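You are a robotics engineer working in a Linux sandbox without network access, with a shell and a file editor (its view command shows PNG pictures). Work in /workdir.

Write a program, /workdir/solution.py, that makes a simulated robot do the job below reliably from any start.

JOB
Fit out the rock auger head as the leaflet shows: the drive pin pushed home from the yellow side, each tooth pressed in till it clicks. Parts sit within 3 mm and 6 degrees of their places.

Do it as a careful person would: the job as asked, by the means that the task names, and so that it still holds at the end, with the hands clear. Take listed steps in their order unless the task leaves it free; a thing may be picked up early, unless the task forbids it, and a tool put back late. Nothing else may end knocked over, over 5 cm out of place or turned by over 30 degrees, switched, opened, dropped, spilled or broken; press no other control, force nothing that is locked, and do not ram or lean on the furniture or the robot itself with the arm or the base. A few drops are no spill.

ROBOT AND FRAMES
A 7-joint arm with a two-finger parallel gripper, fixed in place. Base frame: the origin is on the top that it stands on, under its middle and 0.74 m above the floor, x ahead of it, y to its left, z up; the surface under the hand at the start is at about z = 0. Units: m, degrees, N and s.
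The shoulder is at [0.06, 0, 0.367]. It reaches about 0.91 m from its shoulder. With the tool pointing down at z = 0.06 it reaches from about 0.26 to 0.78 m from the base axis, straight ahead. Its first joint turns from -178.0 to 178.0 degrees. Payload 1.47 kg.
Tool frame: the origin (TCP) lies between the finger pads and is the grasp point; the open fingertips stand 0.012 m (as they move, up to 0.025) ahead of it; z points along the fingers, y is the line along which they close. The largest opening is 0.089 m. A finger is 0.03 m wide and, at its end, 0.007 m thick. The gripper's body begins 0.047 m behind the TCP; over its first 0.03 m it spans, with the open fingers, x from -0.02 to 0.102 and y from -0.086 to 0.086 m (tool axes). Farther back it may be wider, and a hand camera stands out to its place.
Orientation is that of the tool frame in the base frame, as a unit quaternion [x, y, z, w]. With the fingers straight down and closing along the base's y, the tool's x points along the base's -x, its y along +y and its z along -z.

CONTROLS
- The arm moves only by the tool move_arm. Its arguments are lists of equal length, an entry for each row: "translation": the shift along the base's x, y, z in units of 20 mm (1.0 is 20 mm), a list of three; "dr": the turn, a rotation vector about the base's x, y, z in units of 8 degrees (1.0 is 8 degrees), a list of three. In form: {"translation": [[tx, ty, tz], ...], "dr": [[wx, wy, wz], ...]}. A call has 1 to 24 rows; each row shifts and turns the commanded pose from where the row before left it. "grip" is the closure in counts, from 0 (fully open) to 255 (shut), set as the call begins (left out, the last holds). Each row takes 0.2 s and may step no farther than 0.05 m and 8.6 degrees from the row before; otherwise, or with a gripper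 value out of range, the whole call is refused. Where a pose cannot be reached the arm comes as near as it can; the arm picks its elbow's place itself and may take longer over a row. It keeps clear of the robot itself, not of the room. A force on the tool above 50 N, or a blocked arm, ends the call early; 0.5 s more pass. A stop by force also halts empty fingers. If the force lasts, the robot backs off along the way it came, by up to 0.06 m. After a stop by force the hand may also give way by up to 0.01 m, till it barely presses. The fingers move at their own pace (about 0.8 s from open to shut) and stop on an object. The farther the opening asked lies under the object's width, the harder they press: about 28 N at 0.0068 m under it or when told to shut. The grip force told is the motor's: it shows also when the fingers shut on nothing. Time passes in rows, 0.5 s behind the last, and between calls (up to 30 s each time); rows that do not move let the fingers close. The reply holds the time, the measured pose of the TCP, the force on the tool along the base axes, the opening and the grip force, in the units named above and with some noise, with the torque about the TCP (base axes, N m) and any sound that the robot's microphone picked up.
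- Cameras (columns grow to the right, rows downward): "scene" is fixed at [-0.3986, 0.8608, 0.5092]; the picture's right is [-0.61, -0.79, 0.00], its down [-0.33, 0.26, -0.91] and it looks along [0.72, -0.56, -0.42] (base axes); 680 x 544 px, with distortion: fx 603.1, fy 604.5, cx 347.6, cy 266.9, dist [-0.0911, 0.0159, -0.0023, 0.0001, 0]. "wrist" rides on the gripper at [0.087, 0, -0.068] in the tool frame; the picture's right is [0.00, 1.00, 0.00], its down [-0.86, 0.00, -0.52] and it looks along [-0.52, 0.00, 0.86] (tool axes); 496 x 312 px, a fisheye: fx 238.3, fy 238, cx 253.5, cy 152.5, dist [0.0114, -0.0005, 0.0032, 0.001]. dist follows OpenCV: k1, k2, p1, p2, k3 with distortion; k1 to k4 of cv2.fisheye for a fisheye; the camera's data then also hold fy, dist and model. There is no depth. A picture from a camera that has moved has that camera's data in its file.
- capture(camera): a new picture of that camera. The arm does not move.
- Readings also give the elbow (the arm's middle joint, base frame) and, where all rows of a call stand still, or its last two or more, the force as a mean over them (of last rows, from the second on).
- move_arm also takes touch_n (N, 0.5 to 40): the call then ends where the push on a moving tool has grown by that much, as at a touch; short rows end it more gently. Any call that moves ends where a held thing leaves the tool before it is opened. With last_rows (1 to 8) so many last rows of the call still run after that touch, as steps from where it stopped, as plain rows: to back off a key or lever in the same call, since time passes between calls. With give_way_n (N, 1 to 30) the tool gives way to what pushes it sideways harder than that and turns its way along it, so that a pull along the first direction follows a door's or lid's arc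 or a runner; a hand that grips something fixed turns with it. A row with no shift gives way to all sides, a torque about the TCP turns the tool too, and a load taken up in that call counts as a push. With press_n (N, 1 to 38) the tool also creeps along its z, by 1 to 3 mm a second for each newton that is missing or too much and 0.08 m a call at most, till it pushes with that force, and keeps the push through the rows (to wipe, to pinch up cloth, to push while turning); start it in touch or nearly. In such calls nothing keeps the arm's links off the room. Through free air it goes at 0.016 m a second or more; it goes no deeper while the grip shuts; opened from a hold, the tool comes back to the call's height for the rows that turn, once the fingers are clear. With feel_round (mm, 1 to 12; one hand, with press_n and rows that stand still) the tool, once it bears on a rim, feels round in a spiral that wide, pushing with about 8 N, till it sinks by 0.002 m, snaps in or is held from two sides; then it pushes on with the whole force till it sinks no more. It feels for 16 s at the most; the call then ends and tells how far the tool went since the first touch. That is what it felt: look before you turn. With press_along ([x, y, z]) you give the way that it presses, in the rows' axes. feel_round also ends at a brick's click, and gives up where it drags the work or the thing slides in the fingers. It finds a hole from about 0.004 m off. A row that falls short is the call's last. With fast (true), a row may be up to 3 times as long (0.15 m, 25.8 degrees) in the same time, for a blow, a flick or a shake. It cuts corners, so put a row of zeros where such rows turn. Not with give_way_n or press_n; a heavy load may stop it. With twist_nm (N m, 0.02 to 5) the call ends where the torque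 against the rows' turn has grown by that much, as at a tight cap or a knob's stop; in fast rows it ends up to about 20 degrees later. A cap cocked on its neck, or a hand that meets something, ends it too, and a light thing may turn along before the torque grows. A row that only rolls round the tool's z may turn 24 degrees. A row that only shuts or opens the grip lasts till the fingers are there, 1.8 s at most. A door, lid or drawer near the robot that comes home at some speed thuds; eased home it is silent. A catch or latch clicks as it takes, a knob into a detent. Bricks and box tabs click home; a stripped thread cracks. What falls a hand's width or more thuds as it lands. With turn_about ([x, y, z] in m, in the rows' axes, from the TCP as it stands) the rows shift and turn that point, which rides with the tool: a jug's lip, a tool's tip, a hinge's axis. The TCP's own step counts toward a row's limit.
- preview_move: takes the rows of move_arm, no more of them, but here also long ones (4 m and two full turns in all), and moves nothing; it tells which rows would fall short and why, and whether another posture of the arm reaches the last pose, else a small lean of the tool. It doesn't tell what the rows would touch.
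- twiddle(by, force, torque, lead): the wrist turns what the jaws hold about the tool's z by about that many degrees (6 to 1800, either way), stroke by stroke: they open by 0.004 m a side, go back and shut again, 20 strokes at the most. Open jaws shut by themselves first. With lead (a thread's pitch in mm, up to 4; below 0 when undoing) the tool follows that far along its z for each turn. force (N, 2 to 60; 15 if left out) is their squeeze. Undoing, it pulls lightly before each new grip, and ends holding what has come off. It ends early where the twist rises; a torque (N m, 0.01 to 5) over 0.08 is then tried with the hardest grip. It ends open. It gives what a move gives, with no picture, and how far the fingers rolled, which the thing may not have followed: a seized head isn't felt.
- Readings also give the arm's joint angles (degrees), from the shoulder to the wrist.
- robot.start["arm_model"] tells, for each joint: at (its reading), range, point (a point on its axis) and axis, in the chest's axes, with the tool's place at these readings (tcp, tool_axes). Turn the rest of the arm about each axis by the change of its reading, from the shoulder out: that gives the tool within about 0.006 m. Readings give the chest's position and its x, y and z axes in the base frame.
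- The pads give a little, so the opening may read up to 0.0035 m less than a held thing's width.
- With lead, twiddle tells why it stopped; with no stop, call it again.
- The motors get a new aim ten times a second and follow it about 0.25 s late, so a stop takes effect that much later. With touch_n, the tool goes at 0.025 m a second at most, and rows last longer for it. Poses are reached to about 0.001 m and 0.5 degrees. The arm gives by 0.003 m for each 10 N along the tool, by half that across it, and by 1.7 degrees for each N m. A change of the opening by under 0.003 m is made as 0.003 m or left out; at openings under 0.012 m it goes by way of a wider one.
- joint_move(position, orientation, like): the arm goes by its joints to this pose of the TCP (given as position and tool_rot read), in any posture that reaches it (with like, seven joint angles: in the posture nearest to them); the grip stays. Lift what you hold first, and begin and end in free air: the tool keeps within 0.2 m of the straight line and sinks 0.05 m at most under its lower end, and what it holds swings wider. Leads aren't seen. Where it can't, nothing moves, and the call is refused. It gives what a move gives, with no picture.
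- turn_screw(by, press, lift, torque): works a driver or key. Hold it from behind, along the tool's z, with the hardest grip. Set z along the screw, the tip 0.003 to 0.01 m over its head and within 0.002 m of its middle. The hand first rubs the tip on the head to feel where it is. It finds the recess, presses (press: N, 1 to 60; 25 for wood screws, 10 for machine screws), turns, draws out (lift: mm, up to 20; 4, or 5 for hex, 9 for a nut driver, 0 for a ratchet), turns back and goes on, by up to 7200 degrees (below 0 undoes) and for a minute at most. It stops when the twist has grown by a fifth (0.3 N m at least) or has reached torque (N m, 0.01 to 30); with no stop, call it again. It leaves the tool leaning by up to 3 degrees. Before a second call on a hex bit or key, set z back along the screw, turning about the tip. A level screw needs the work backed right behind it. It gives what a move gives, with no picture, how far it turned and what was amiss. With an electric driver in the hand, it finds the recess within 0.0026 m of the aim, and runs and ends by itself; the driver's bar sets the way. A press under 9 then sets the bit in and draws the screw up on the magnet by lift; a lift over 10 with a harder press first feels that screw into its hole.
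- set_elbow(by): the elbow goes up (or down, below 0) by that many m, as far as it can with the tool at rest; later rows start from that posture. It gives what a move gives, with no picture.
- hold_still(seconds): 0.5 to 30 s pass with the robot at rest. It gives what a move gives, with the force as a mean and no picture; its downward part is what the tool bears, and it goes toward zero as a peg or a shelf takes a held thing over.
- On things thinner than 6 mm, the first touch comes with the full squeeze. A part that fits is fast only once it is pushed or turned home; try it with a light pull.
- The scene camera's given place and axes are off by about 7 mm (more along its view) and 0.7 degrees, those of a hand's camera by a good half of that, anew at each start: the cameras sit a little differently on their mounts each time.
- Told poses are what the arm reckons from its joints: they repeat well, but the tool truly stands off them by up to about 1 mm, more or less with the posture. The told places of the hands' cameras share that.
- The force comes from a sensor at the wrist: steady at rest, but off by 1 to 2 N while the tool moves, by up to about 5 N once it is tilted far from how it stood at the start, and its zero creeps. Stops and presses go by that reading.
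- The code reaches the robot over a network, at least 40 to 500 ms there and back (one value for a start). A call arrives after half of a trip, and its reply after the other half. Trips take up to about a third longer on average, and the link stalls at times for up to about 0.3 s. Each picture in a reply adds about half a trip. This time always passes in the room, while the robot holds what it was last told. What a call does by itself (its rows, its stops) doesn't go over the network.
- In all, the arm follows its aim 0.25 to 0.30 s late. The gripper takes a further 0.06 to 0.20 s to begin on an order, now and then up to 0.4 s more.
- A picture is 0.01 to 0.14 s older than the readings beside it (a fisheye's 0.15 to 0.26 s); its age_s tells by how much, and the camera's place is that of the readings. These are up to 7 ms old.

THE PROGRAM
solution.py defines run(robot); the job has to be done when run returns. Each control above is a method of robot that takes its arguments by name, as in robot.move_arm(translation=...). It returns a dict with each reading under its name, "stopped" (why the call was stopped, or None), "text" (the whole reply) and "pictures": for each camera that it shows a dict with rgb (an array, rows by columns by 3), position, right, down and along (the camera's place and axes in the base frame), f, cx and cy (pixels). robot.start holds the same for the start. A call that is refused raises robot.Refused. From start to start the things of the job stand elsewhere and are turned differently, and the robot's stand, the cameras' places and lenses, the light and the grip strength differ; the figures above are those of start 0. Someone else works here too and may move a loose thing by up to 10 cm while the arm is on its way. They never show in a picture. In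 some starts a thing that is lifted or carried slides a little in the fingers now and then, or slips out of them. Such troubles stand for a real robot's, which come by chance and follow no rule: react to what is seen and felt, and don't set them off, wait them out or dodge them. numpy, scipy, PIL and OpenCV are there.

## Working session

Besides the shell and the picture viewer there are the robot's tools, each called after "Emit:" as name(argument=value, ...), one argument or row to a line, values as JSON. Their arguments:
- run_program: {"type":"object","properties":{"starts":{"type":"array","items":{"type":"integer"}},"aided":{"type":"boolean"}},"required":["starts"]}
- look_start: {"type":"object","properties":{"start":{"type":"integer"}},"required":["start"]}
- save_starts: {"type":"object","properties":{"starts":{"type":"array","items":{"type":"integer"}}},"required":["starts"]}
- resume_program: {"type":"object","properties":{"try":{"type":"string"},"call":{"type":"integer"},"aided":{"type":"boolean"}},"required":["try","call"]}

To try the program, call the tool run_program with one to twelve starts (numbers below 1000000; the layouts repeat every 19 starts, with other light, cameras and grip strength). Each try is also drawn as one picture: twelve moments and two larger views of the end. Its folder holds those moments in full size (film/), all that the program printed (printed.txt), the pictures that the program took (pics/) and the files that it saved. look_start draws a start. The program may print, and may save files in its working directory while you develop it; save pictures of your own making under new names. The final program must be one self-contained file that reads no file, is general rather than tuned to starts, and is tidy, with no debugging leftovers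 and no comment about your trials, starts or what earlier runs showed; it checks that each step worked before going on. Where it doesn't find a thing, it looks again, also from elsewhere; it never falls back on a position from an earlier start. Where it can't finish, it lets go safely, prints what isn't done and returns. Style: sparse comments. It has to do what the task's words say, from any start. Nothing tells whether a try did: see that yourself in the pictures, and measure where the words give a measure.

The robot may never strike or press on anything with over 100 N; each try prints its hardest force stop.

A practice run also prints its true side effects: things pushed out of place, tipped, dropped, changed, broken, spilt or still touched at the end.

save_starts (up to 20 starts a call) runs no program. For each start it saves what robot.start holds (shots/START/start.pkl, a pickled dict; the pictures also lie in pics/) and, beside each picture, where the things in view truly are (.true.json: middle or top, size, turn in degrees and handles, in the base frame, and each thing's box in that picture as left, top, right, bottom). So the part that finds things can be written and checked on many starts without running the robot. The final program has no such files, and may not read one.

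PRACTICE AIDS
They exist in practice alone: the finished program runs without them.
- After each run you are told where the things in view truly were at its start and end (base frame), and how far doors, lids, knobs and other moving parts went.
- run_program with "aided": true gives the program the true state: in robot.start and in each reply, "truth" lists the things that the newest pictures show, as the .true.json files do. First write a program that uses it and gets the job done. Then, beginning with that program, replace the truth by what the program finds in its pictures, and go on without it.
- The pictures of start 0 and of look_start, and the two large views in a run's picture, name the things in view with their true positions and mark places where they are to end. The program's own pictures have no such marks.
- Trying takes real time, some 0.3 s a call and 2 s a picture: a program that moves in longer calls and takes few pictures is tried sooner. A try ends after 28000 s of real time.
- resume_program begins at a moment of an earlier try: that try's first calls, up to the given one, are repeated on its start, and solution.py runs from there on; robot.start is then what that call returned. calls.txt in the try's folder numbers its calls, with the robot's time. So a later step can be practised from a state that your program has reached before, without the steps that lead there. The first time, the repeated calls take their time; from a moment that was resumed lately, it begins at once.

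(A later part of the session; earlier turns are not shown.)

View /workdir/runs/018_start1014/film.png

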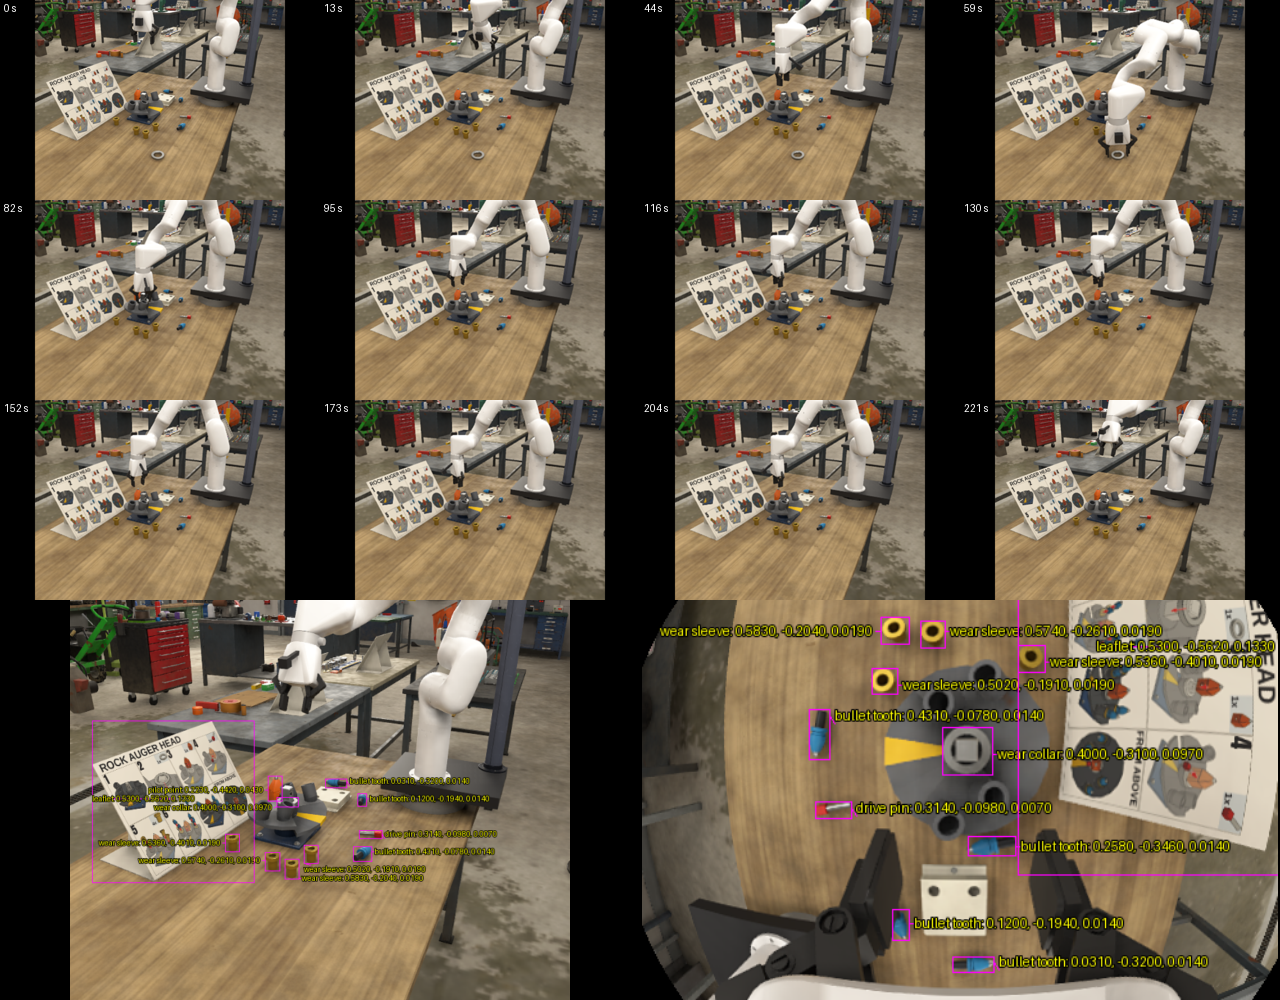

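View /workdir/runs/018_start1020/film.png

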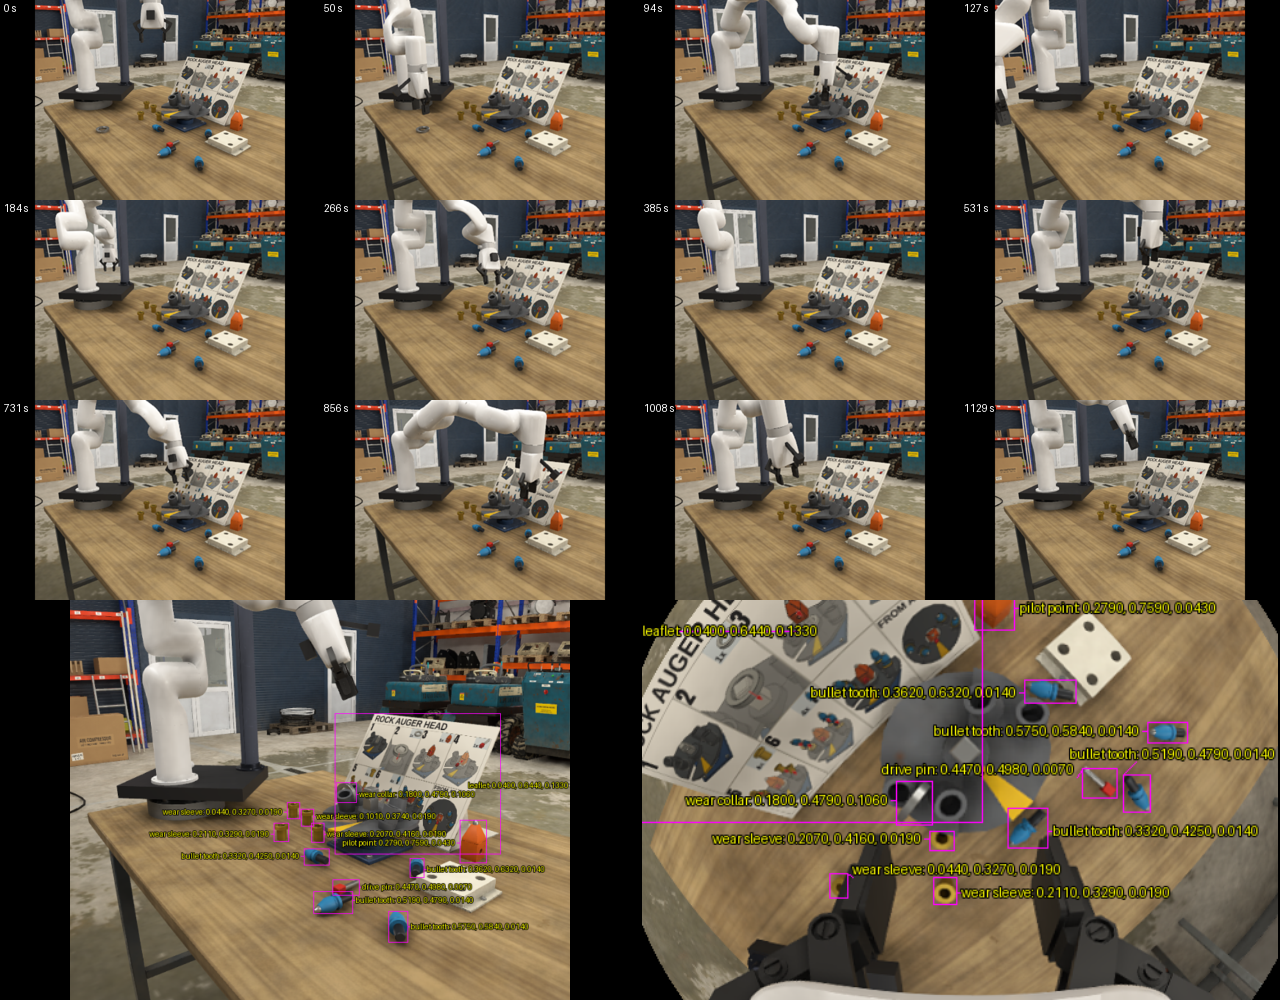

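```bash
cd /workdir; sed -n 900,1400p solution.py
```

```text
    """A part at rest on the level z = 0, with its middle over the origin."""
    T, shape = turned(EY, tilt) @ turned(EZ, roll), SHAPES[kind]
    return shifted(T, -np.r_[apply(T, shape.middle)[:2], apply(T, shape.corners)[:, 2].min()])


def spots(kind, shots, others, centre, reach, floor=0.0, cell=0.003):
    """Places where a patch of the part's colour and size shows, the best first."""
    colour, z, inner, outer = PATCHES[kind]
    cells = 2 * int(reach / cell) + 1
    low = np.array(centre[:2]) - cell * (cells // 2)
    seen = level_map(shots, others, [colour], floor + z * MM, low, cells, cell, 0)[0]
    r = np.hypot(*np.mgrid[-14:15, -14:15]) * cell / MM
    patch, rim = (r >= inner) & (r <= outer), (r < inner - 3) | ((r > outer + 4) & (r < outer + 12))
    score = cv2.filter2D(seen, -1, patch / patch.sum() - rim / rim.sum())
    peaks = np.argwhere((score >= cv2.dilate(score, np.ones((7, 7)))) & (score > 0.17))
    return [np.r_[low + cell * i, floor] for i in sorted(peaks, key=lambda i: -score[tuple(i)])[:COUNTS[kind] + 4]]


class Window:
    """The piece of a picture round one place, for comparing with drawings of a part."""

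    def __init__(self, shot, kind, place, others, play):
        self.shot, self.key = shot, PATCHES[kind][0]
        distance = np.linalg.norm(place - shot.T[:3, 3])
        scale = 1.15 * shot.focal[0] / distance
        self.play, self.rim = int(play * scale) + 1, int(0.006 * scale) + 1
        self.half = int(SHAPES[kind].radius * scale) + self.rim + 1
        self.uv = shot.project(place).round()
        span = np.arange(-self.half - self.play, self.half + self.play + 1)
        uv = self.uv + np.stack(np.meshgrid(span, span), -1)
        self.clear = shot.inside(uv)
        if self.clear.any():
            self.clear[self.clear] = shot.free_run(shot.rays(uv[self.clear]), others) > distance - 0.005
        self.clear = cv2.erode(self.clear.astype(np.float32), np.ones((3, 3)))
        colours = (self.key, SHAPES[kind].lofts[0].colour)
        self.main, self.second = (shot.sample(shot.likeness(c), uv) * self.clear for c in colours)

    def compare(self, body, shifts):
        """For each shift, as shares of the drawing: main colour met, spilt and seen; second colour met and seen."""
        shot, n = self.shot, 2 * self.half + 1
        origin, eye = shot.project(body.middle), apply(inv(body.T), shot.T[:3, 3])
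        layers = [(p.colour, p.corners) for p in sorted(body.shape.lofts, key=lambda p: -abs(p.z.mean() - eye[2]))]
        layers += [('hole', circle(c, a, r)[0]) for c, a, r in body.shape.holes if (eye - c) @ a > 0]
        label = np.zeros((n, n), np.uint8)
        for colour, points in layers:
            uv = shot.project(apply(body.T, points)) - origin + self.half
            hull = cv2.convexHull(((uv - 0.5 * unit(uv - uv.mean(0))) * 16).astype(np.int32))
            cv2.fillConvexPoly(label, hull, {'hole': 2, 'dark': 3, 'steel': 3, self.key: 1}.get(colour, 4), shift=4)
        main, second = (label == 1).astype(np.uint8), label == 3
        rim = (cv2.dilate(main, np.ones((2 * self.rim + 1,) * 2)) > main) & ((label != 2) | (body.kind == 'collar'))
        pairs = [(self.main, main), (self.main, rim), (self.clear, main), (self.second, second), (self.clear, second)]
        uv = shot.project(body.middle + shifts)[None] - self.uv + self.play
        area = np.float32(main.sum() + 1)
        return [shot.sample(cv2.matchTemplate(seen, drawn / area, cv2.TM_CCORR), uv)[0] for seen, drawn in pairs]


def agreement(body, windows, shifts=np.zeros((1, 3))):
    """How well the body suits the pictures (0 to 1), and in how many pictures' worth it is seen."""
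    shares = [w.compare(body, shifts) for w in windows] + [np.zeros((5, len(shifts)))]
    met, spilt, seen, second_met, second_seen = np.sum(shares, 0)
    return 2 * met / (met + spilt + seen + 0.1) * (0.7 + 0.3 * (second_met + 0.01) / (second_seen + 0.01)), seen


def windows_on(kind, place, shots, others, play):
    windows = [Window(shot, kind, place, others, play) for shot in shots if shot.inside(shot.project(place), -15)]
    return [w for w in windows if w.clear.any()]


def convincing(part, windows):
    part.score, seen = (v[0] for v in agreement(part, windows))
    part.merit = part.score * part.share
    return seen > 0.4 and part.score > 0.45 and part.merit > 0.34


def face_holes(pilot, shots, others):
    """Turns the pilot point by a quarter if the pictures show its cross hole in the other pair of faces."""
    vote = 0
    for shot, quarter in itertools.product(shots, range(4)):
        T = pilot.T @ turned(EZ, 90 * quarter) @ pose([0.019, 0, 0.022])
        hole, face = (apply(T, circle(np.zeros(3), EX, r, 12)[0]) for r in (0.0025, 0.011))
        to = shot.T[:3, 3] - T[:3, 3]
        pixels = 0.011 * shot.focal[0] * (to @ T[:3, 0]) / (to @ to)
        seen = shot.sees(face, others)
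        if pixels > 3 and seen.sum() > 5 and shot.sees(hole, others).all():
            inner, outer = (shot.sample(shot.rgb, shot.project(P[None]))[0] for P in (hole, face[seen]))
            outer = np.median(outer, 0)
            contrast = np.linalg.norm(inner - outer, axis=1).mean() / np.linalg.norm(outer)
            vote += (-1) ** quarter * np.clip(contrast / 0.2 - 1, -1, 1) * pixels
    if vote < 0:
        pilot.T = pilot.T @ turned(EZ, 90)


def best_fit(part, starts, spread, shots, others, axes):
    """Fits the part from several poses (each with a handicap) and keeps the best."""
    trials = []
    for T, handicap in starts:
        trial = Body(part.kind, T)
        fit([trial], [spread], shots, others, (5, 3, 2, 1.5), axes)
        trials.append((trial.count / (trial.count / max(trial.share, 0.01) + 10) - handicap, len(trials), trial))
    best = max(trials)[2]
    part.T, part.share, part.count = best.T, best.share, best.count


def fit_held(part, shot, others):
    """Fits a part in the fingers; tells whether it was only found far from where it should sit."""
    T, tool = part.T, shot.tool[:3, :3]
    axes = tool @ swing(EZ, (part.middle - shot.T[:3, 3]) @ tool * [1, 0, 1])
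    pads = apply(shot.tool, (tip_reach(shot.opening) - 0.005) * EZ)

    def starts(tilts, slides):
        return [(nudged(shifted(T, slide * MM * T[:3, 2]), pads, axes, np.r_[0, 0, 0, 0, tilt, 0]),
                 0.1 * (tilt != 0) + abs(slide) / 400) for tilt in tilts for slide in slides]

    if part.kind == 'collar':
        best_fit(part, starts(range(-36, 37, 6), [0]), (1, 0.4, 0.4, 0.2, 3, 0.2), [shot], others, axes)
    else:
        best_fit(part, starts([0], [0]), (1, 0.4, 0.4, 0.2, 1.2, 0.2), [shot], others, axes)
    astray = part.share < 0.25
    if astray:
        best_fit(part, starts(range(-32, 33, 8), range(-18, 19, 6)), (2, 0.4, 2, 0.2, 3, 0.2), [shot], others, axes)
        if part.share < 0.5:
            part.T, astray = T, False
    if part.kind == 'pilot':
        face_holes(part, [shot], others)
    return astray and (apart(part.T, T)[0] > 0.004 or angle(part.axis, T[:3, 2]) > 7)


def recognise(kind, spot, shots, others, spread=ON_TOP):
    """The resting pose near the spot that suits the pictures best."""
    windows = windows_on(kind, spot + PATCHES[kind][1] * MM * EZ, shots, others, 0.03)
    shifts = np.array(list(itertools.product(*[np.arange(-0.021, 0.022, 0.0015)] * 2, [0])))
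    drafts, found = [], []
    for tilt, roll in RESTS[kind]:
        headings = range(0, 360, 12) if tilt % 180 else range(0, 180, 10) if kind in ('pilot', 'pin') else [0]
        Ts = [pose(spot) @ turned(EZ, heading) @ resting(kind, tilt, roll) for heading in headings]
        scores = np.array([agreement(Body(kind, T), windows, shifts)[0] for T in Ts])
        i, j = np.unravel_index(scores.argmax(), scores.shape)
        drafts.append((scores[i, j], shifted(Ts[i], shifts[j])))
    for k, (score, T) in enumerate(drafts):
        if score > max(0.25, max(d[0] for d in drafts) - 0.15):
            part = Body(kind, T)
            part.spread, part.floor = spread, spot[2]
            widths = (3, 2, 1.5) if spread is ON_TOP else (7, 5, 4, 3, 2, 1.5)
            fit([part], [spread], [w.shot for w in windows], others, widths)
            if convincing(part, windows):
                found.append((part.merit - 0.06 * (k > 0), k, part))
    part = max(found)[2] if found else None
    if part and kind == 'pilot':
        face_holes(part, shots, others)
    return part

# ---------------------------------------------------------------- knowing the table

class Scene:
    """Takes pictures and keeps track of where everything is."""

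    def __init__(self, robot, arm):
        self.robot, self.arm = robot, arm
        self.mount = inv(arm.T) @ Shot(robot.start['pictures']['wrist']).T
        self.fix, self.gain = np.eye(4), None
        self.head = self.block = self.leaflet = None
        self.loose, self.fitted, self.ground = [], [], None

    def fixtures(self):
        return [b for b in (self.head, self.block, self.leaflet) if b is not None] + self.fitted

    def bodies(self, but=None):
        return [b for b in self.fixtures() + self.loose if b is not but]

    def missing(self, kind):
        return COUNTS[kind] - sum(b.kind == kind for b in self.fitted + self.loose)

    def shoot(self):
        shot = Shot(self.robot.capture(camera='wrist')['pictures']['wrist'], self.arm.opening)
        shot.tool = pose(self.arm.T[:3, 3], shot.T[:3, :3] @ self.mount[:3, :3].T)
        shot.T = shot.tool @ self.mount @ self.fix
        shot.balance(WOOD / np.median(shot.wood(), 0) if self.gain is None else self.gain)
        return shot

    def visit(self, poses, costs, load=None):
        """Travels to the best of the poses that can be had."""
        arm = self.arm
        Q, strain = arm.kin.reach(poses[:, None], self.bodies())
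        costs = costs + strain + np.abs(Q[:, 0] - arm.q).max(1) / 250
        tries = 0
        for i in np.argsort(costs)[:min(np.isfinite(costs).sum(), 80)]:
            if hand_room(poses[i:i + 1], arm.opening, self.bodies() + FIXED, 0.03)[0] > 0.015 and tries < 6:
                try:
                    return arm.travel(Q[i, 0], poses[i], self.bodies(), load)
                except Trouble:
                    tries += 1
        raise Trouble('no place to look from')

    def view(self, target, distance, towards=-EZ):
        """A picture of the target, looking as nearly in the given direction as is easy."""
        looks = [-EZ] + [spin(EZ * a) @ spin(EY * b) @ -EZ for b in (15, 30, 45) for a in range(0, 360, 45)]
        cameras = np.array([pose(target - distance * d, swing(-EZ, d) @ spin(EZ * roll) @ DOWN @ spin(-EX * 8))
                            for d in looks for roll in range(0, 360, 30)])
        poses = cameras @ inv(self.mount)
        lean = np.degrees(np.arccos(-poses[:, 2, 2]))
        self.visit(poses, np.repeat([angle(d, towards) / 25 for d in looks], 12) + (lean / 45) ** 2)
        return self.shoot()

    def views(self, wishes):
        shots = []
        for wish in wishes:
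            with contextlib.suppress(Trouble):
                shots.append(self.view(*wish))
        return shots

    def seat_views(self):
        head = self.head.T
        return self.views((head[:3, 3] + 0.13 * EZ, 0.26, -spin(EZ * a) @ head[:3, 0] - EZ) for a in (80, 0, -80))

    def seek_head(self):
        hints = []
        for name in ('wrist', 'scene'):
            shot = Shot(self.robot.start['pictures'][name])
            shot.balance(WOOD / np.median(shot.wood(), 0))
            hints.append(find_head(shot))
        places = [T[:3, 3] for score, T in sorted(hints, key=lambda h: -h[0]) if score > 0.6]
        places += [spin(EZ * a) @ [0.48, 0, 0] for a in (0, 40, -40, 80, -80)]
        for place in places:
            shot = self.view(place, 0.5)
            score, T = find_head(shot)
            if score > 0.75:
                self.head = Body('head', T)
                self.leaflet = Body('leaflet', T @ pose([-0.16, 0, 0]))
                X = apply(T, np.array(list(itertools.product(range(5, 25), range(-25, 25), [0]))) / 100)
                seen = shot.sees(X, [self.head])
                self.gain = WOOD / np.median(shot.sample(shot.raw, shot.project(X[None, seen]))[0], 0)
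                shot.balance(self.gain)
                return shot
        raise Trouble('the auger head was not found')

    def ring(self):
        """Four close pictures of the head, with the hand turned a quarter each time."""
        over = self.head.T[:3, 3] + 0.215 * EZ
        outward = np.degrees(np.arctan2(over[1], over[0] - 0.06))
        shots, turns = [], np.array([0, -15, 15])
        for roll in np.array([135, 45, -45, -135]) * (1 if self.arm.q[6] > 0 else -1):
            poses = [pose(over, spin(EZ * (outward + 180 - roll + t)) @ DOWN) for t in turns]
            self.visit(np.array(poses), np.abs(turns) / 15)
            shots.append(self.shoot())
        return shots

    def survey(self):
        """Finds everything, and with it the camera's true place on the hand."""
        shots = [self.seek_head()]
        head, centre = self.head, self.head.T[:3, 3].copy()
        shots += [self.view(apply(head.T, np.array([0.04, y, 0])), 0.45) for y in (-0.24, 0.24)]
        self.leaflet = self.insist('leaflet', lambda: find_leaflet(shots, head), 0.4, shots, [(-0.18, 0.15), (-0.18, -0.15)])
        shots += self.ring()
        self.fix = fit([head], [(8, 8, 0, 0, 0, 3)], shots, [], (9, 7, 5, 3, 2, 1.5), mount=(4, 4, 5, 0.4, 0.4, 0.4))
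        if head.share < 0.6:
            raise Trouble('the auger head does not look as expected')
        self.block = self.insist('block', lambda: find_block(shots, self.fixtures()), 0.55, shots,
                                 [(0, 0.25), (0.25, 0), (0, -0.25)])
        self.update(shots, centre, 0.55)
        bodies = [head, self.block] + self.loose
        self.fix = self.fix @ fit(bodies, [(3, 3, 0, 0, 0, 1)] * 2 + [ON_TOP] * len(self.loose), shots,
                                  [self.leaflet] + FIXED, (3, 2, 1.5), mount=(3, 3, 3, 0.4, 0.4, 0.4))
        hull = cv2.convexHull(np.array([b.middle[:2] for b in bodies], np.float32))
        span = np.arange(-0.9, 0.9, 0.02)
        self.ground = np.array([(x, y, 0) for x in span for y in span if cv2.pointPolygonTest(hull, (x, y), False) > 0])

    def insist(self, name, finder, enough, shots, places):
        """Runs a finder, adding pictures of further places by the head till its score is enough."""
        for place in places + [None]:
            score, body = finder()
            if score > enough:
                return body
            if place:
                shots.append(self.view(apply(self.head.T, np.r_[place, 0]), 0.45))
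        raise Trouble('the %s was not found' % name)

    def update(self, shots, centre, reach):
        """Brings the loose parts round the centre up to date; returns those that the pictures confirm."""
        unseen, confirmed = [], []
        for part in list(self.loose):
            others, trial = self.bodies(part) + FIXED, Body(part.kind, part.T)
            windows = windows_on(part.kind, part.middle, shots, others, 0.008)
            score, seen = (v[0] for v in agreement(part, windows))
            if np.linalg.norm(part.middle - centre) > reach or seen < 0.5:
                unseen.append(part)
                continue
            fit([trial], [part.spread if len(windows) > 1 else ON_TOP], [w.shot for w in windows], others, (4, 2.5, 1.5))
            good = convincing(trial, windows) and trial.score > score - 0.05
            if trial.merit < 0.55 and score > 0.3:
                rival = recognise(part.kind, np.r_[part.middle[:2], part.floor], shots, others)
                if rival and rival.merit > trial.merit + 0.15 and rival.count > 25:
                    trial, good = rival, True
            if good:
                if trial.count > 25:
                    part.T = trial.T
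                if part.kind == 'pilot':
                    face_holes(part, shots, others)
                confirmed.append(part)
            elif score < 0.55:
                self.loose.remove(part)
        for kind in COUNTS:
            if self.missing(kind) or any(part.kind == kind for part in unseen):
                confirmed += self.discover(kind, shots, spots(kind, shots, self.fixtures(), centre, reach), unseen)
        return confirmed

    def unexplained(self, kind, places):
        known = [p.middle for p in self.loose + self.fitted if p.kind == kind]
        return [spot for spot in places if all(np.linalg.norm((p - spot)[:2]) > 0.018 for p in known)]

    def discover(self, kind, shots, places, unseen=(), spread=ON_TOP):
        """Adds the parts that show at the places, in the stead of missing ones or of unseen ones nearby."""
        found = [recognise(kind, spot, shots, self.bodies() + FIXED, spread) for spot in self.unexplained(kind, places)]
        added = []
        for part in sorted(filter(None, found), key=lambda p: -p.merit):
            kin = sorted((p for p in self.loose if p.kind == kind), key=lambda p: np.linalg.norm(p.middle - part.middle))
            if kin and np.linalg.norm(kin[0].middle - part.middle) < 0.02:
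                continue
            stale = [p for p in kin if p in unseen and np.linalg.norm(p.middle - part.middle) < 0.13]
            if stale and not self.missing(kind):
                self.loose.remove(stale[0])
            if self.missing(kind):
                self.loose.append(part)
                added.append(part)
        return added

    def examine(self, kind, spot):
        """Looks closely at a patch of the part's colour: the part may lie there askew or half hidden."""
        out = unit((spot - self.head.T[:3, 3]) * [1, 1, 0])
        shots = self.views((spot + 0.015 * EZ, 0.22, -spin(EZ * a) @ out - 1.3 * EZ) for a in (-60, 0, 60))
        places = spots(kind, shots, self.fixtures(), spot, 0.06)[:2]
        return self.discover(kind, shots, places) or self.discover(kind, shots, places, spread=ASKEW)

    def search(self, kind, near=None):
        """Looks for a part that is missing: where it was last, on the head, all over the table, under the flight."""
        centre, lacking, shots, examined = self.head.T[:3, 3], self.missing(kind), [], []
        sides = [spin(EZ * a) @ self.head.T[:3, 0] for a in (0, 90, -90, 45, -45, 135, -135)]
        rounds = [[] if near is None else [(near * [1, 1, 0], 0.32, -EZ)],
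                  [(centre + 0.06 * (side + EZ), 0.3, -side - 2 * EZ) for side in sides[:3]],
                  [(centre + 0.28 * side, 0.45, -EZ) for side in sides[:3] + sides[5:]],
                  [(centre + 0.09 * side, 0.28, -side - EZ) for side in sides]]
        for wishes in filter(None, rounds):
            shots += self.views(wishes)
            self.update(shots, centre, 0.65)
            for floor in (0.066, 0.014) if len(shots) > 2 else ():
                if self.missing(kind) >= lacking:
                    self.discover(kind, shots, spots(kind, shots, self.fitted, centre, 0.12, floor), spread=ASKEW)
            for spot in self.unexplained(kind, spots(kind, shots, self.bodies(), centre, 0.65))[:2]:
                if self.missing(kind) >= lacking and all(np.linalg.norm(spot - other) > 0.04 for other in examined):
                    examined.append(spot)
                    self.examine(kind, spot)
            if self.missing(kind) < lacking:
                return True
        return False

    def standing_out(self, seat, shots):
        """How far a part stands out of its seat, or None if it does not show there."""
        part = Body(seat.kind, seat.T)
        starts = [(shifted(seat.T, gap * seat.axis), 2 * gap) for gap in np.arange(0, DEPTHS[seat.kind], 0.004)]
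        best_fit(part, starts, (0.7, 0.7, 3, 0.7, 0.7, 1), shots, self.bodies(seat), seat.T[:3, :3])
        windows = windows_on(part.kind, part.middle + 0.012 * seat.axis, shots, self.bodies(seat), 0.015)
        if part.count > 12 and convincing(part, windows):
            return (part.middle - seat.middle) @ seat.axis

# ---------------------------------------------------------------- choosing grips

DEPTHS = {'collar': 0.048, 'pilot': 0.038, 'pin': 0.042, 'sleeve': 0.028, 'tooth': 0.026}
SEATS = {'collar': [pose(0.092 * EZ)], 'pilot': [pose(0.102 * EZ)], 'pin': [pose([-0.023, 0, 0.124]) @ turned(EY, 90)],
         'sleeve': [T @ pose(-0.028 * EZ) for T in POCKETS], 'tooth': [T @ pose(-0.017 * EZ) for T in POCKETS]}
# Where a part can be pinched: height on its axis and width (mm). The first is the one for fitting it.
HANDLES = {'collar': [(5, 56)], 'pilot': [(32, 38)], 'pin': [(52, 16), (33, 9), (20, 9)], 'sleeve': [(32.5, 34), (14, 23)],
           'tooth': [(42, 25), (29, 28), (17, 15), (7, 15)]}
# For fitting: the hand's lean from the part's axis, the fingertips' leading corner (across and along, mm), and a cost.
LEANS = {'collar': [(0, 15, 1.8, 0), (12, 9, 1.8, 0.6), (24, 6, 1.6, 1.2)],
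         'pilot': [(0, 15, 21, 0), (15, 15, 18, 0.2), (23, 13, 20, 0.3), (30, 12, 15, 0.4),
                   (45, 8, 12, 0.7), (60, 0, 10, 1)],
         'pin': [(90, -5, 44, 0.2), (78, 0.8, 44, 0)],
         'sleeve': [(0, 15, 29, 0), (15, 10, 28.5, 0.3), (30, 7, 28.8, 0.7), (45, 4, 28.8, 1.2), (60, 1, 28.8, 1.5)],
         'tooth': [(0, 15, 33.5, 0), (35, 13.5, 28.5, 0.3), (45, 10.5, 29, 0), (60, 4.5, 33, 0.2), (75, -2.5, 33.5, 0.6)]}
# The same for pushing on a part's end with the fingertips.
PUSHES = {'collar': [(0, 15, 10, 0), (10, 8, 9, 0.6)], 'pilot': [(0, 15, 86, 0)],
          'pin': [(75, -3, 62, 0.1), (60, -2, 62, 0), (45, -1, 62, 0), (25, 0, 62, 0)],
          'sleeve': [(0, 15, 37, 0), (15, 12, 37, 0.5)], 'tooth': [(0, 15, 74, 0), (12, 14.7, 71, 0.6)]}
# For setting down: tilt and roll at rest, a further tilt from which the part falls to that, and a cost.
LAYS = {'collar': [(0, 0, 0, 0)], 'pilot': [(0, 0, 0, 0), (90, 0, 0, 1), (90, 90, 0, 1)],
        'pin': [(86, 0, 0, 0), (86, 0, 25, 1)], 'sleeve': [(0, 0, 0, 0), (79, 0, 0, 1), (79, 0, 18, 1.4), (79, 0, 35, 2)],
        'tooth': [(93, 0, 0, 0), (93, 0, -25, 1.5)]}
HOVER, ALOFT = 0.014, 0.003


class Grip:
    """A tool pose in the part's frame, in all the rolls round the part's axis that come to the same."""

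    def __init__(self, kind, G, width, cost=0.0):
        step = {'pilot': 180, 'pin': 90}.get(kind, 10)
        self.rolls = np.array([turned(EZ, roll) for roll in range(0, 360, step)]) @ G
        self.width, self.cost = width, cost


def variants(kind, G, width, cost):
    return [Grip(kind, turned(EZ, roll) @ G @ turned(EZ, flip), width, cost)
            for roll in (0, 90)[:1 + (kind == 'pilot')] for flip in (0, 180)[:1 + (G[2, 2] > -0.999)]]


def leaning_grips(kind, leans, width, aside=0.0):
    corner = pose([-0.015, 0, tip_reach(width)], DOWN)
    return [grip for lean, across, height, cost in leans
            for grip in variants(kind, pose([across * MM, aside, height * MM]) @ turned(EY, lean) @ corner, width, cost)]


def fitting_grips(kind):
    return leaning_grips(kind, LEANS[kind], HANDLES[kind][0][1] * MM)


def pushing_grips(kind):
    return leaning_grips(kind, PUSHES[kind], 0.038 * (kind == 'collar'), 0.003 * (kind in ('pilot', 'tooth')))


def squared(G):
    """The grip as the closing fingers leave it: the part midway between the pads and square to them."""
    P = inv(G)
    height = -P[:3, 3] @ P[:3, 2]
    R = swing(P[:3, 2], P[:3, 2] * [1, 0, 1]) @ P[:3, :3]
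    R = swing(max((*R.T[:2], *-R.T[:2]), key=lambda face: face[1]), EY) @ R
    return inv(pose((P[:3, 3] + height * P[:3, 2]) * [1, 0, 1] - height * R[:, 2], R))


def lean_cost(Ts):
    return (np.arccos(-Ts[:, 2, 2].clip(-1, 1)) / 1.1) ** 2


def laying_cost(kind, grip):
    """The least that it costs to set a part down from this grip."""
    best = 4.0
    for tilt, roll, more, cost in LAYS[kind]:
        Ts = resting(kind, tilt + more, roll) @ grip.rolls
        clear = apply(Ts, Hand.at(grip.width + 0.008).corners)[..., 2].min(1) > 0
        best = np.min(cost + 0.5 * lean_cost(Ts[clear]), initial=best)
    return best


@functools.lru_cache(None)
def carrying_grips(kind):
    grips, part = [], Body(kind, np.eye(4))
    depths = {'pilot': (4, 13), 'pin': (-2, 3.5, 6)}.get(kind, (3.5, 8, 13))
    for (z, width), lean, side, depth in itertools.product(HANDLES[kind], range(0, 181, 15), (0, -9, 9), depths):
        G = pose(z * MM * EZ) @ turned(EY, lean) @ pose([side * MM, 0, tip_reach(width * MM) - depth * MM], DOWN)
        if (depth > 0 or width == 16) and hand_room(G[None], width * MM, [part], table=False)[0] > -0.0004:
            cost = abs(side) / 25 + 0.6 * (depth < 5) + abs(z - part.middle[2] / MM) / 35
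            for twist in (0, -12, 12) if kind in ('pilot', 'pin') else (0,):
                grips += variants(kind, turned(EZ, twist) @ G, width * MM, cost + abs(twist) / 10)
    for grip in grips:
        grip.cost += laying_cost(kind, grip)
    return grips


def along(T, way, step=0.008):
    """Poses from T through the shifts of a way."""
    stops = np.vstack([np.zeros(3), way])
    shifts = np.vstack([np.linspace(a, b, int(np.linalg.norm(b - a) / step) + 2)[1:] for a, b in zip(stops, stops[1:])])
    return shifted(np.tile(T, (len(shifts), 1, 1)), shifts)


class Stop:
    """One end of a carry: the part there, the grip G, the tool pose T, the opening, the ways out empty and loaded."""

    def __init__(self, part, G, width, cost):
        self.part, self.G, self.T, self.width, self.cost = part, G, part.T @ G, width, cost
        self.opening = self.stroke = self.rest = None
        self.ways, self.postures = {}, {}

    def path(self, name):
        return [shifted(self.T, shift) for shift in self.ways[name]]


def cheapest(stops):
    return min(filter(None, stops), key=lambda stop: stop.cost, default=None)


class Planner:
    def __init__(self, arm, scene):
        self.kin, self.scene = arm.kin, scene
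        self.failed = []

    def candidates(self, part, grips, bodies):
        """The grips on a part that the arm reaches and that seem free, the easiest first."""
        G = np.concatenate([grip.rolls for grip in grips])
        widths, cost = np.array([(grip.width, grip.cost) for grip in grips for _ in grip.rolls]).T
        Ts = part.T @ G
        ok = Ts[:, 2, 2] < -0.15
        for T in self.failed:
            ok &= (np.abs(Ts - T) * [1, 1, 1, 8]).max((1, 2)) > 0.2
        for width in set(widths):
            i = np.flatnonzero(ok & (widths == width))
            if len(i):
                ok[i] = apply(Ts[i], Hand.at(width).corners)[..., 2].min(1) > 0.0012
            i = i[ok[i]]
            if len(i):
                ok[i] = clearance(Ts[i], Hand.at(width + 0.007).corners, bodies, far=0.002) > 0
        cost[~ok] = np.inf
        if ok.any():
            cost[ok] += self.kin.reach(Ts[ok, None], bodies)[1] + lean_cost(Ts[ok])
```

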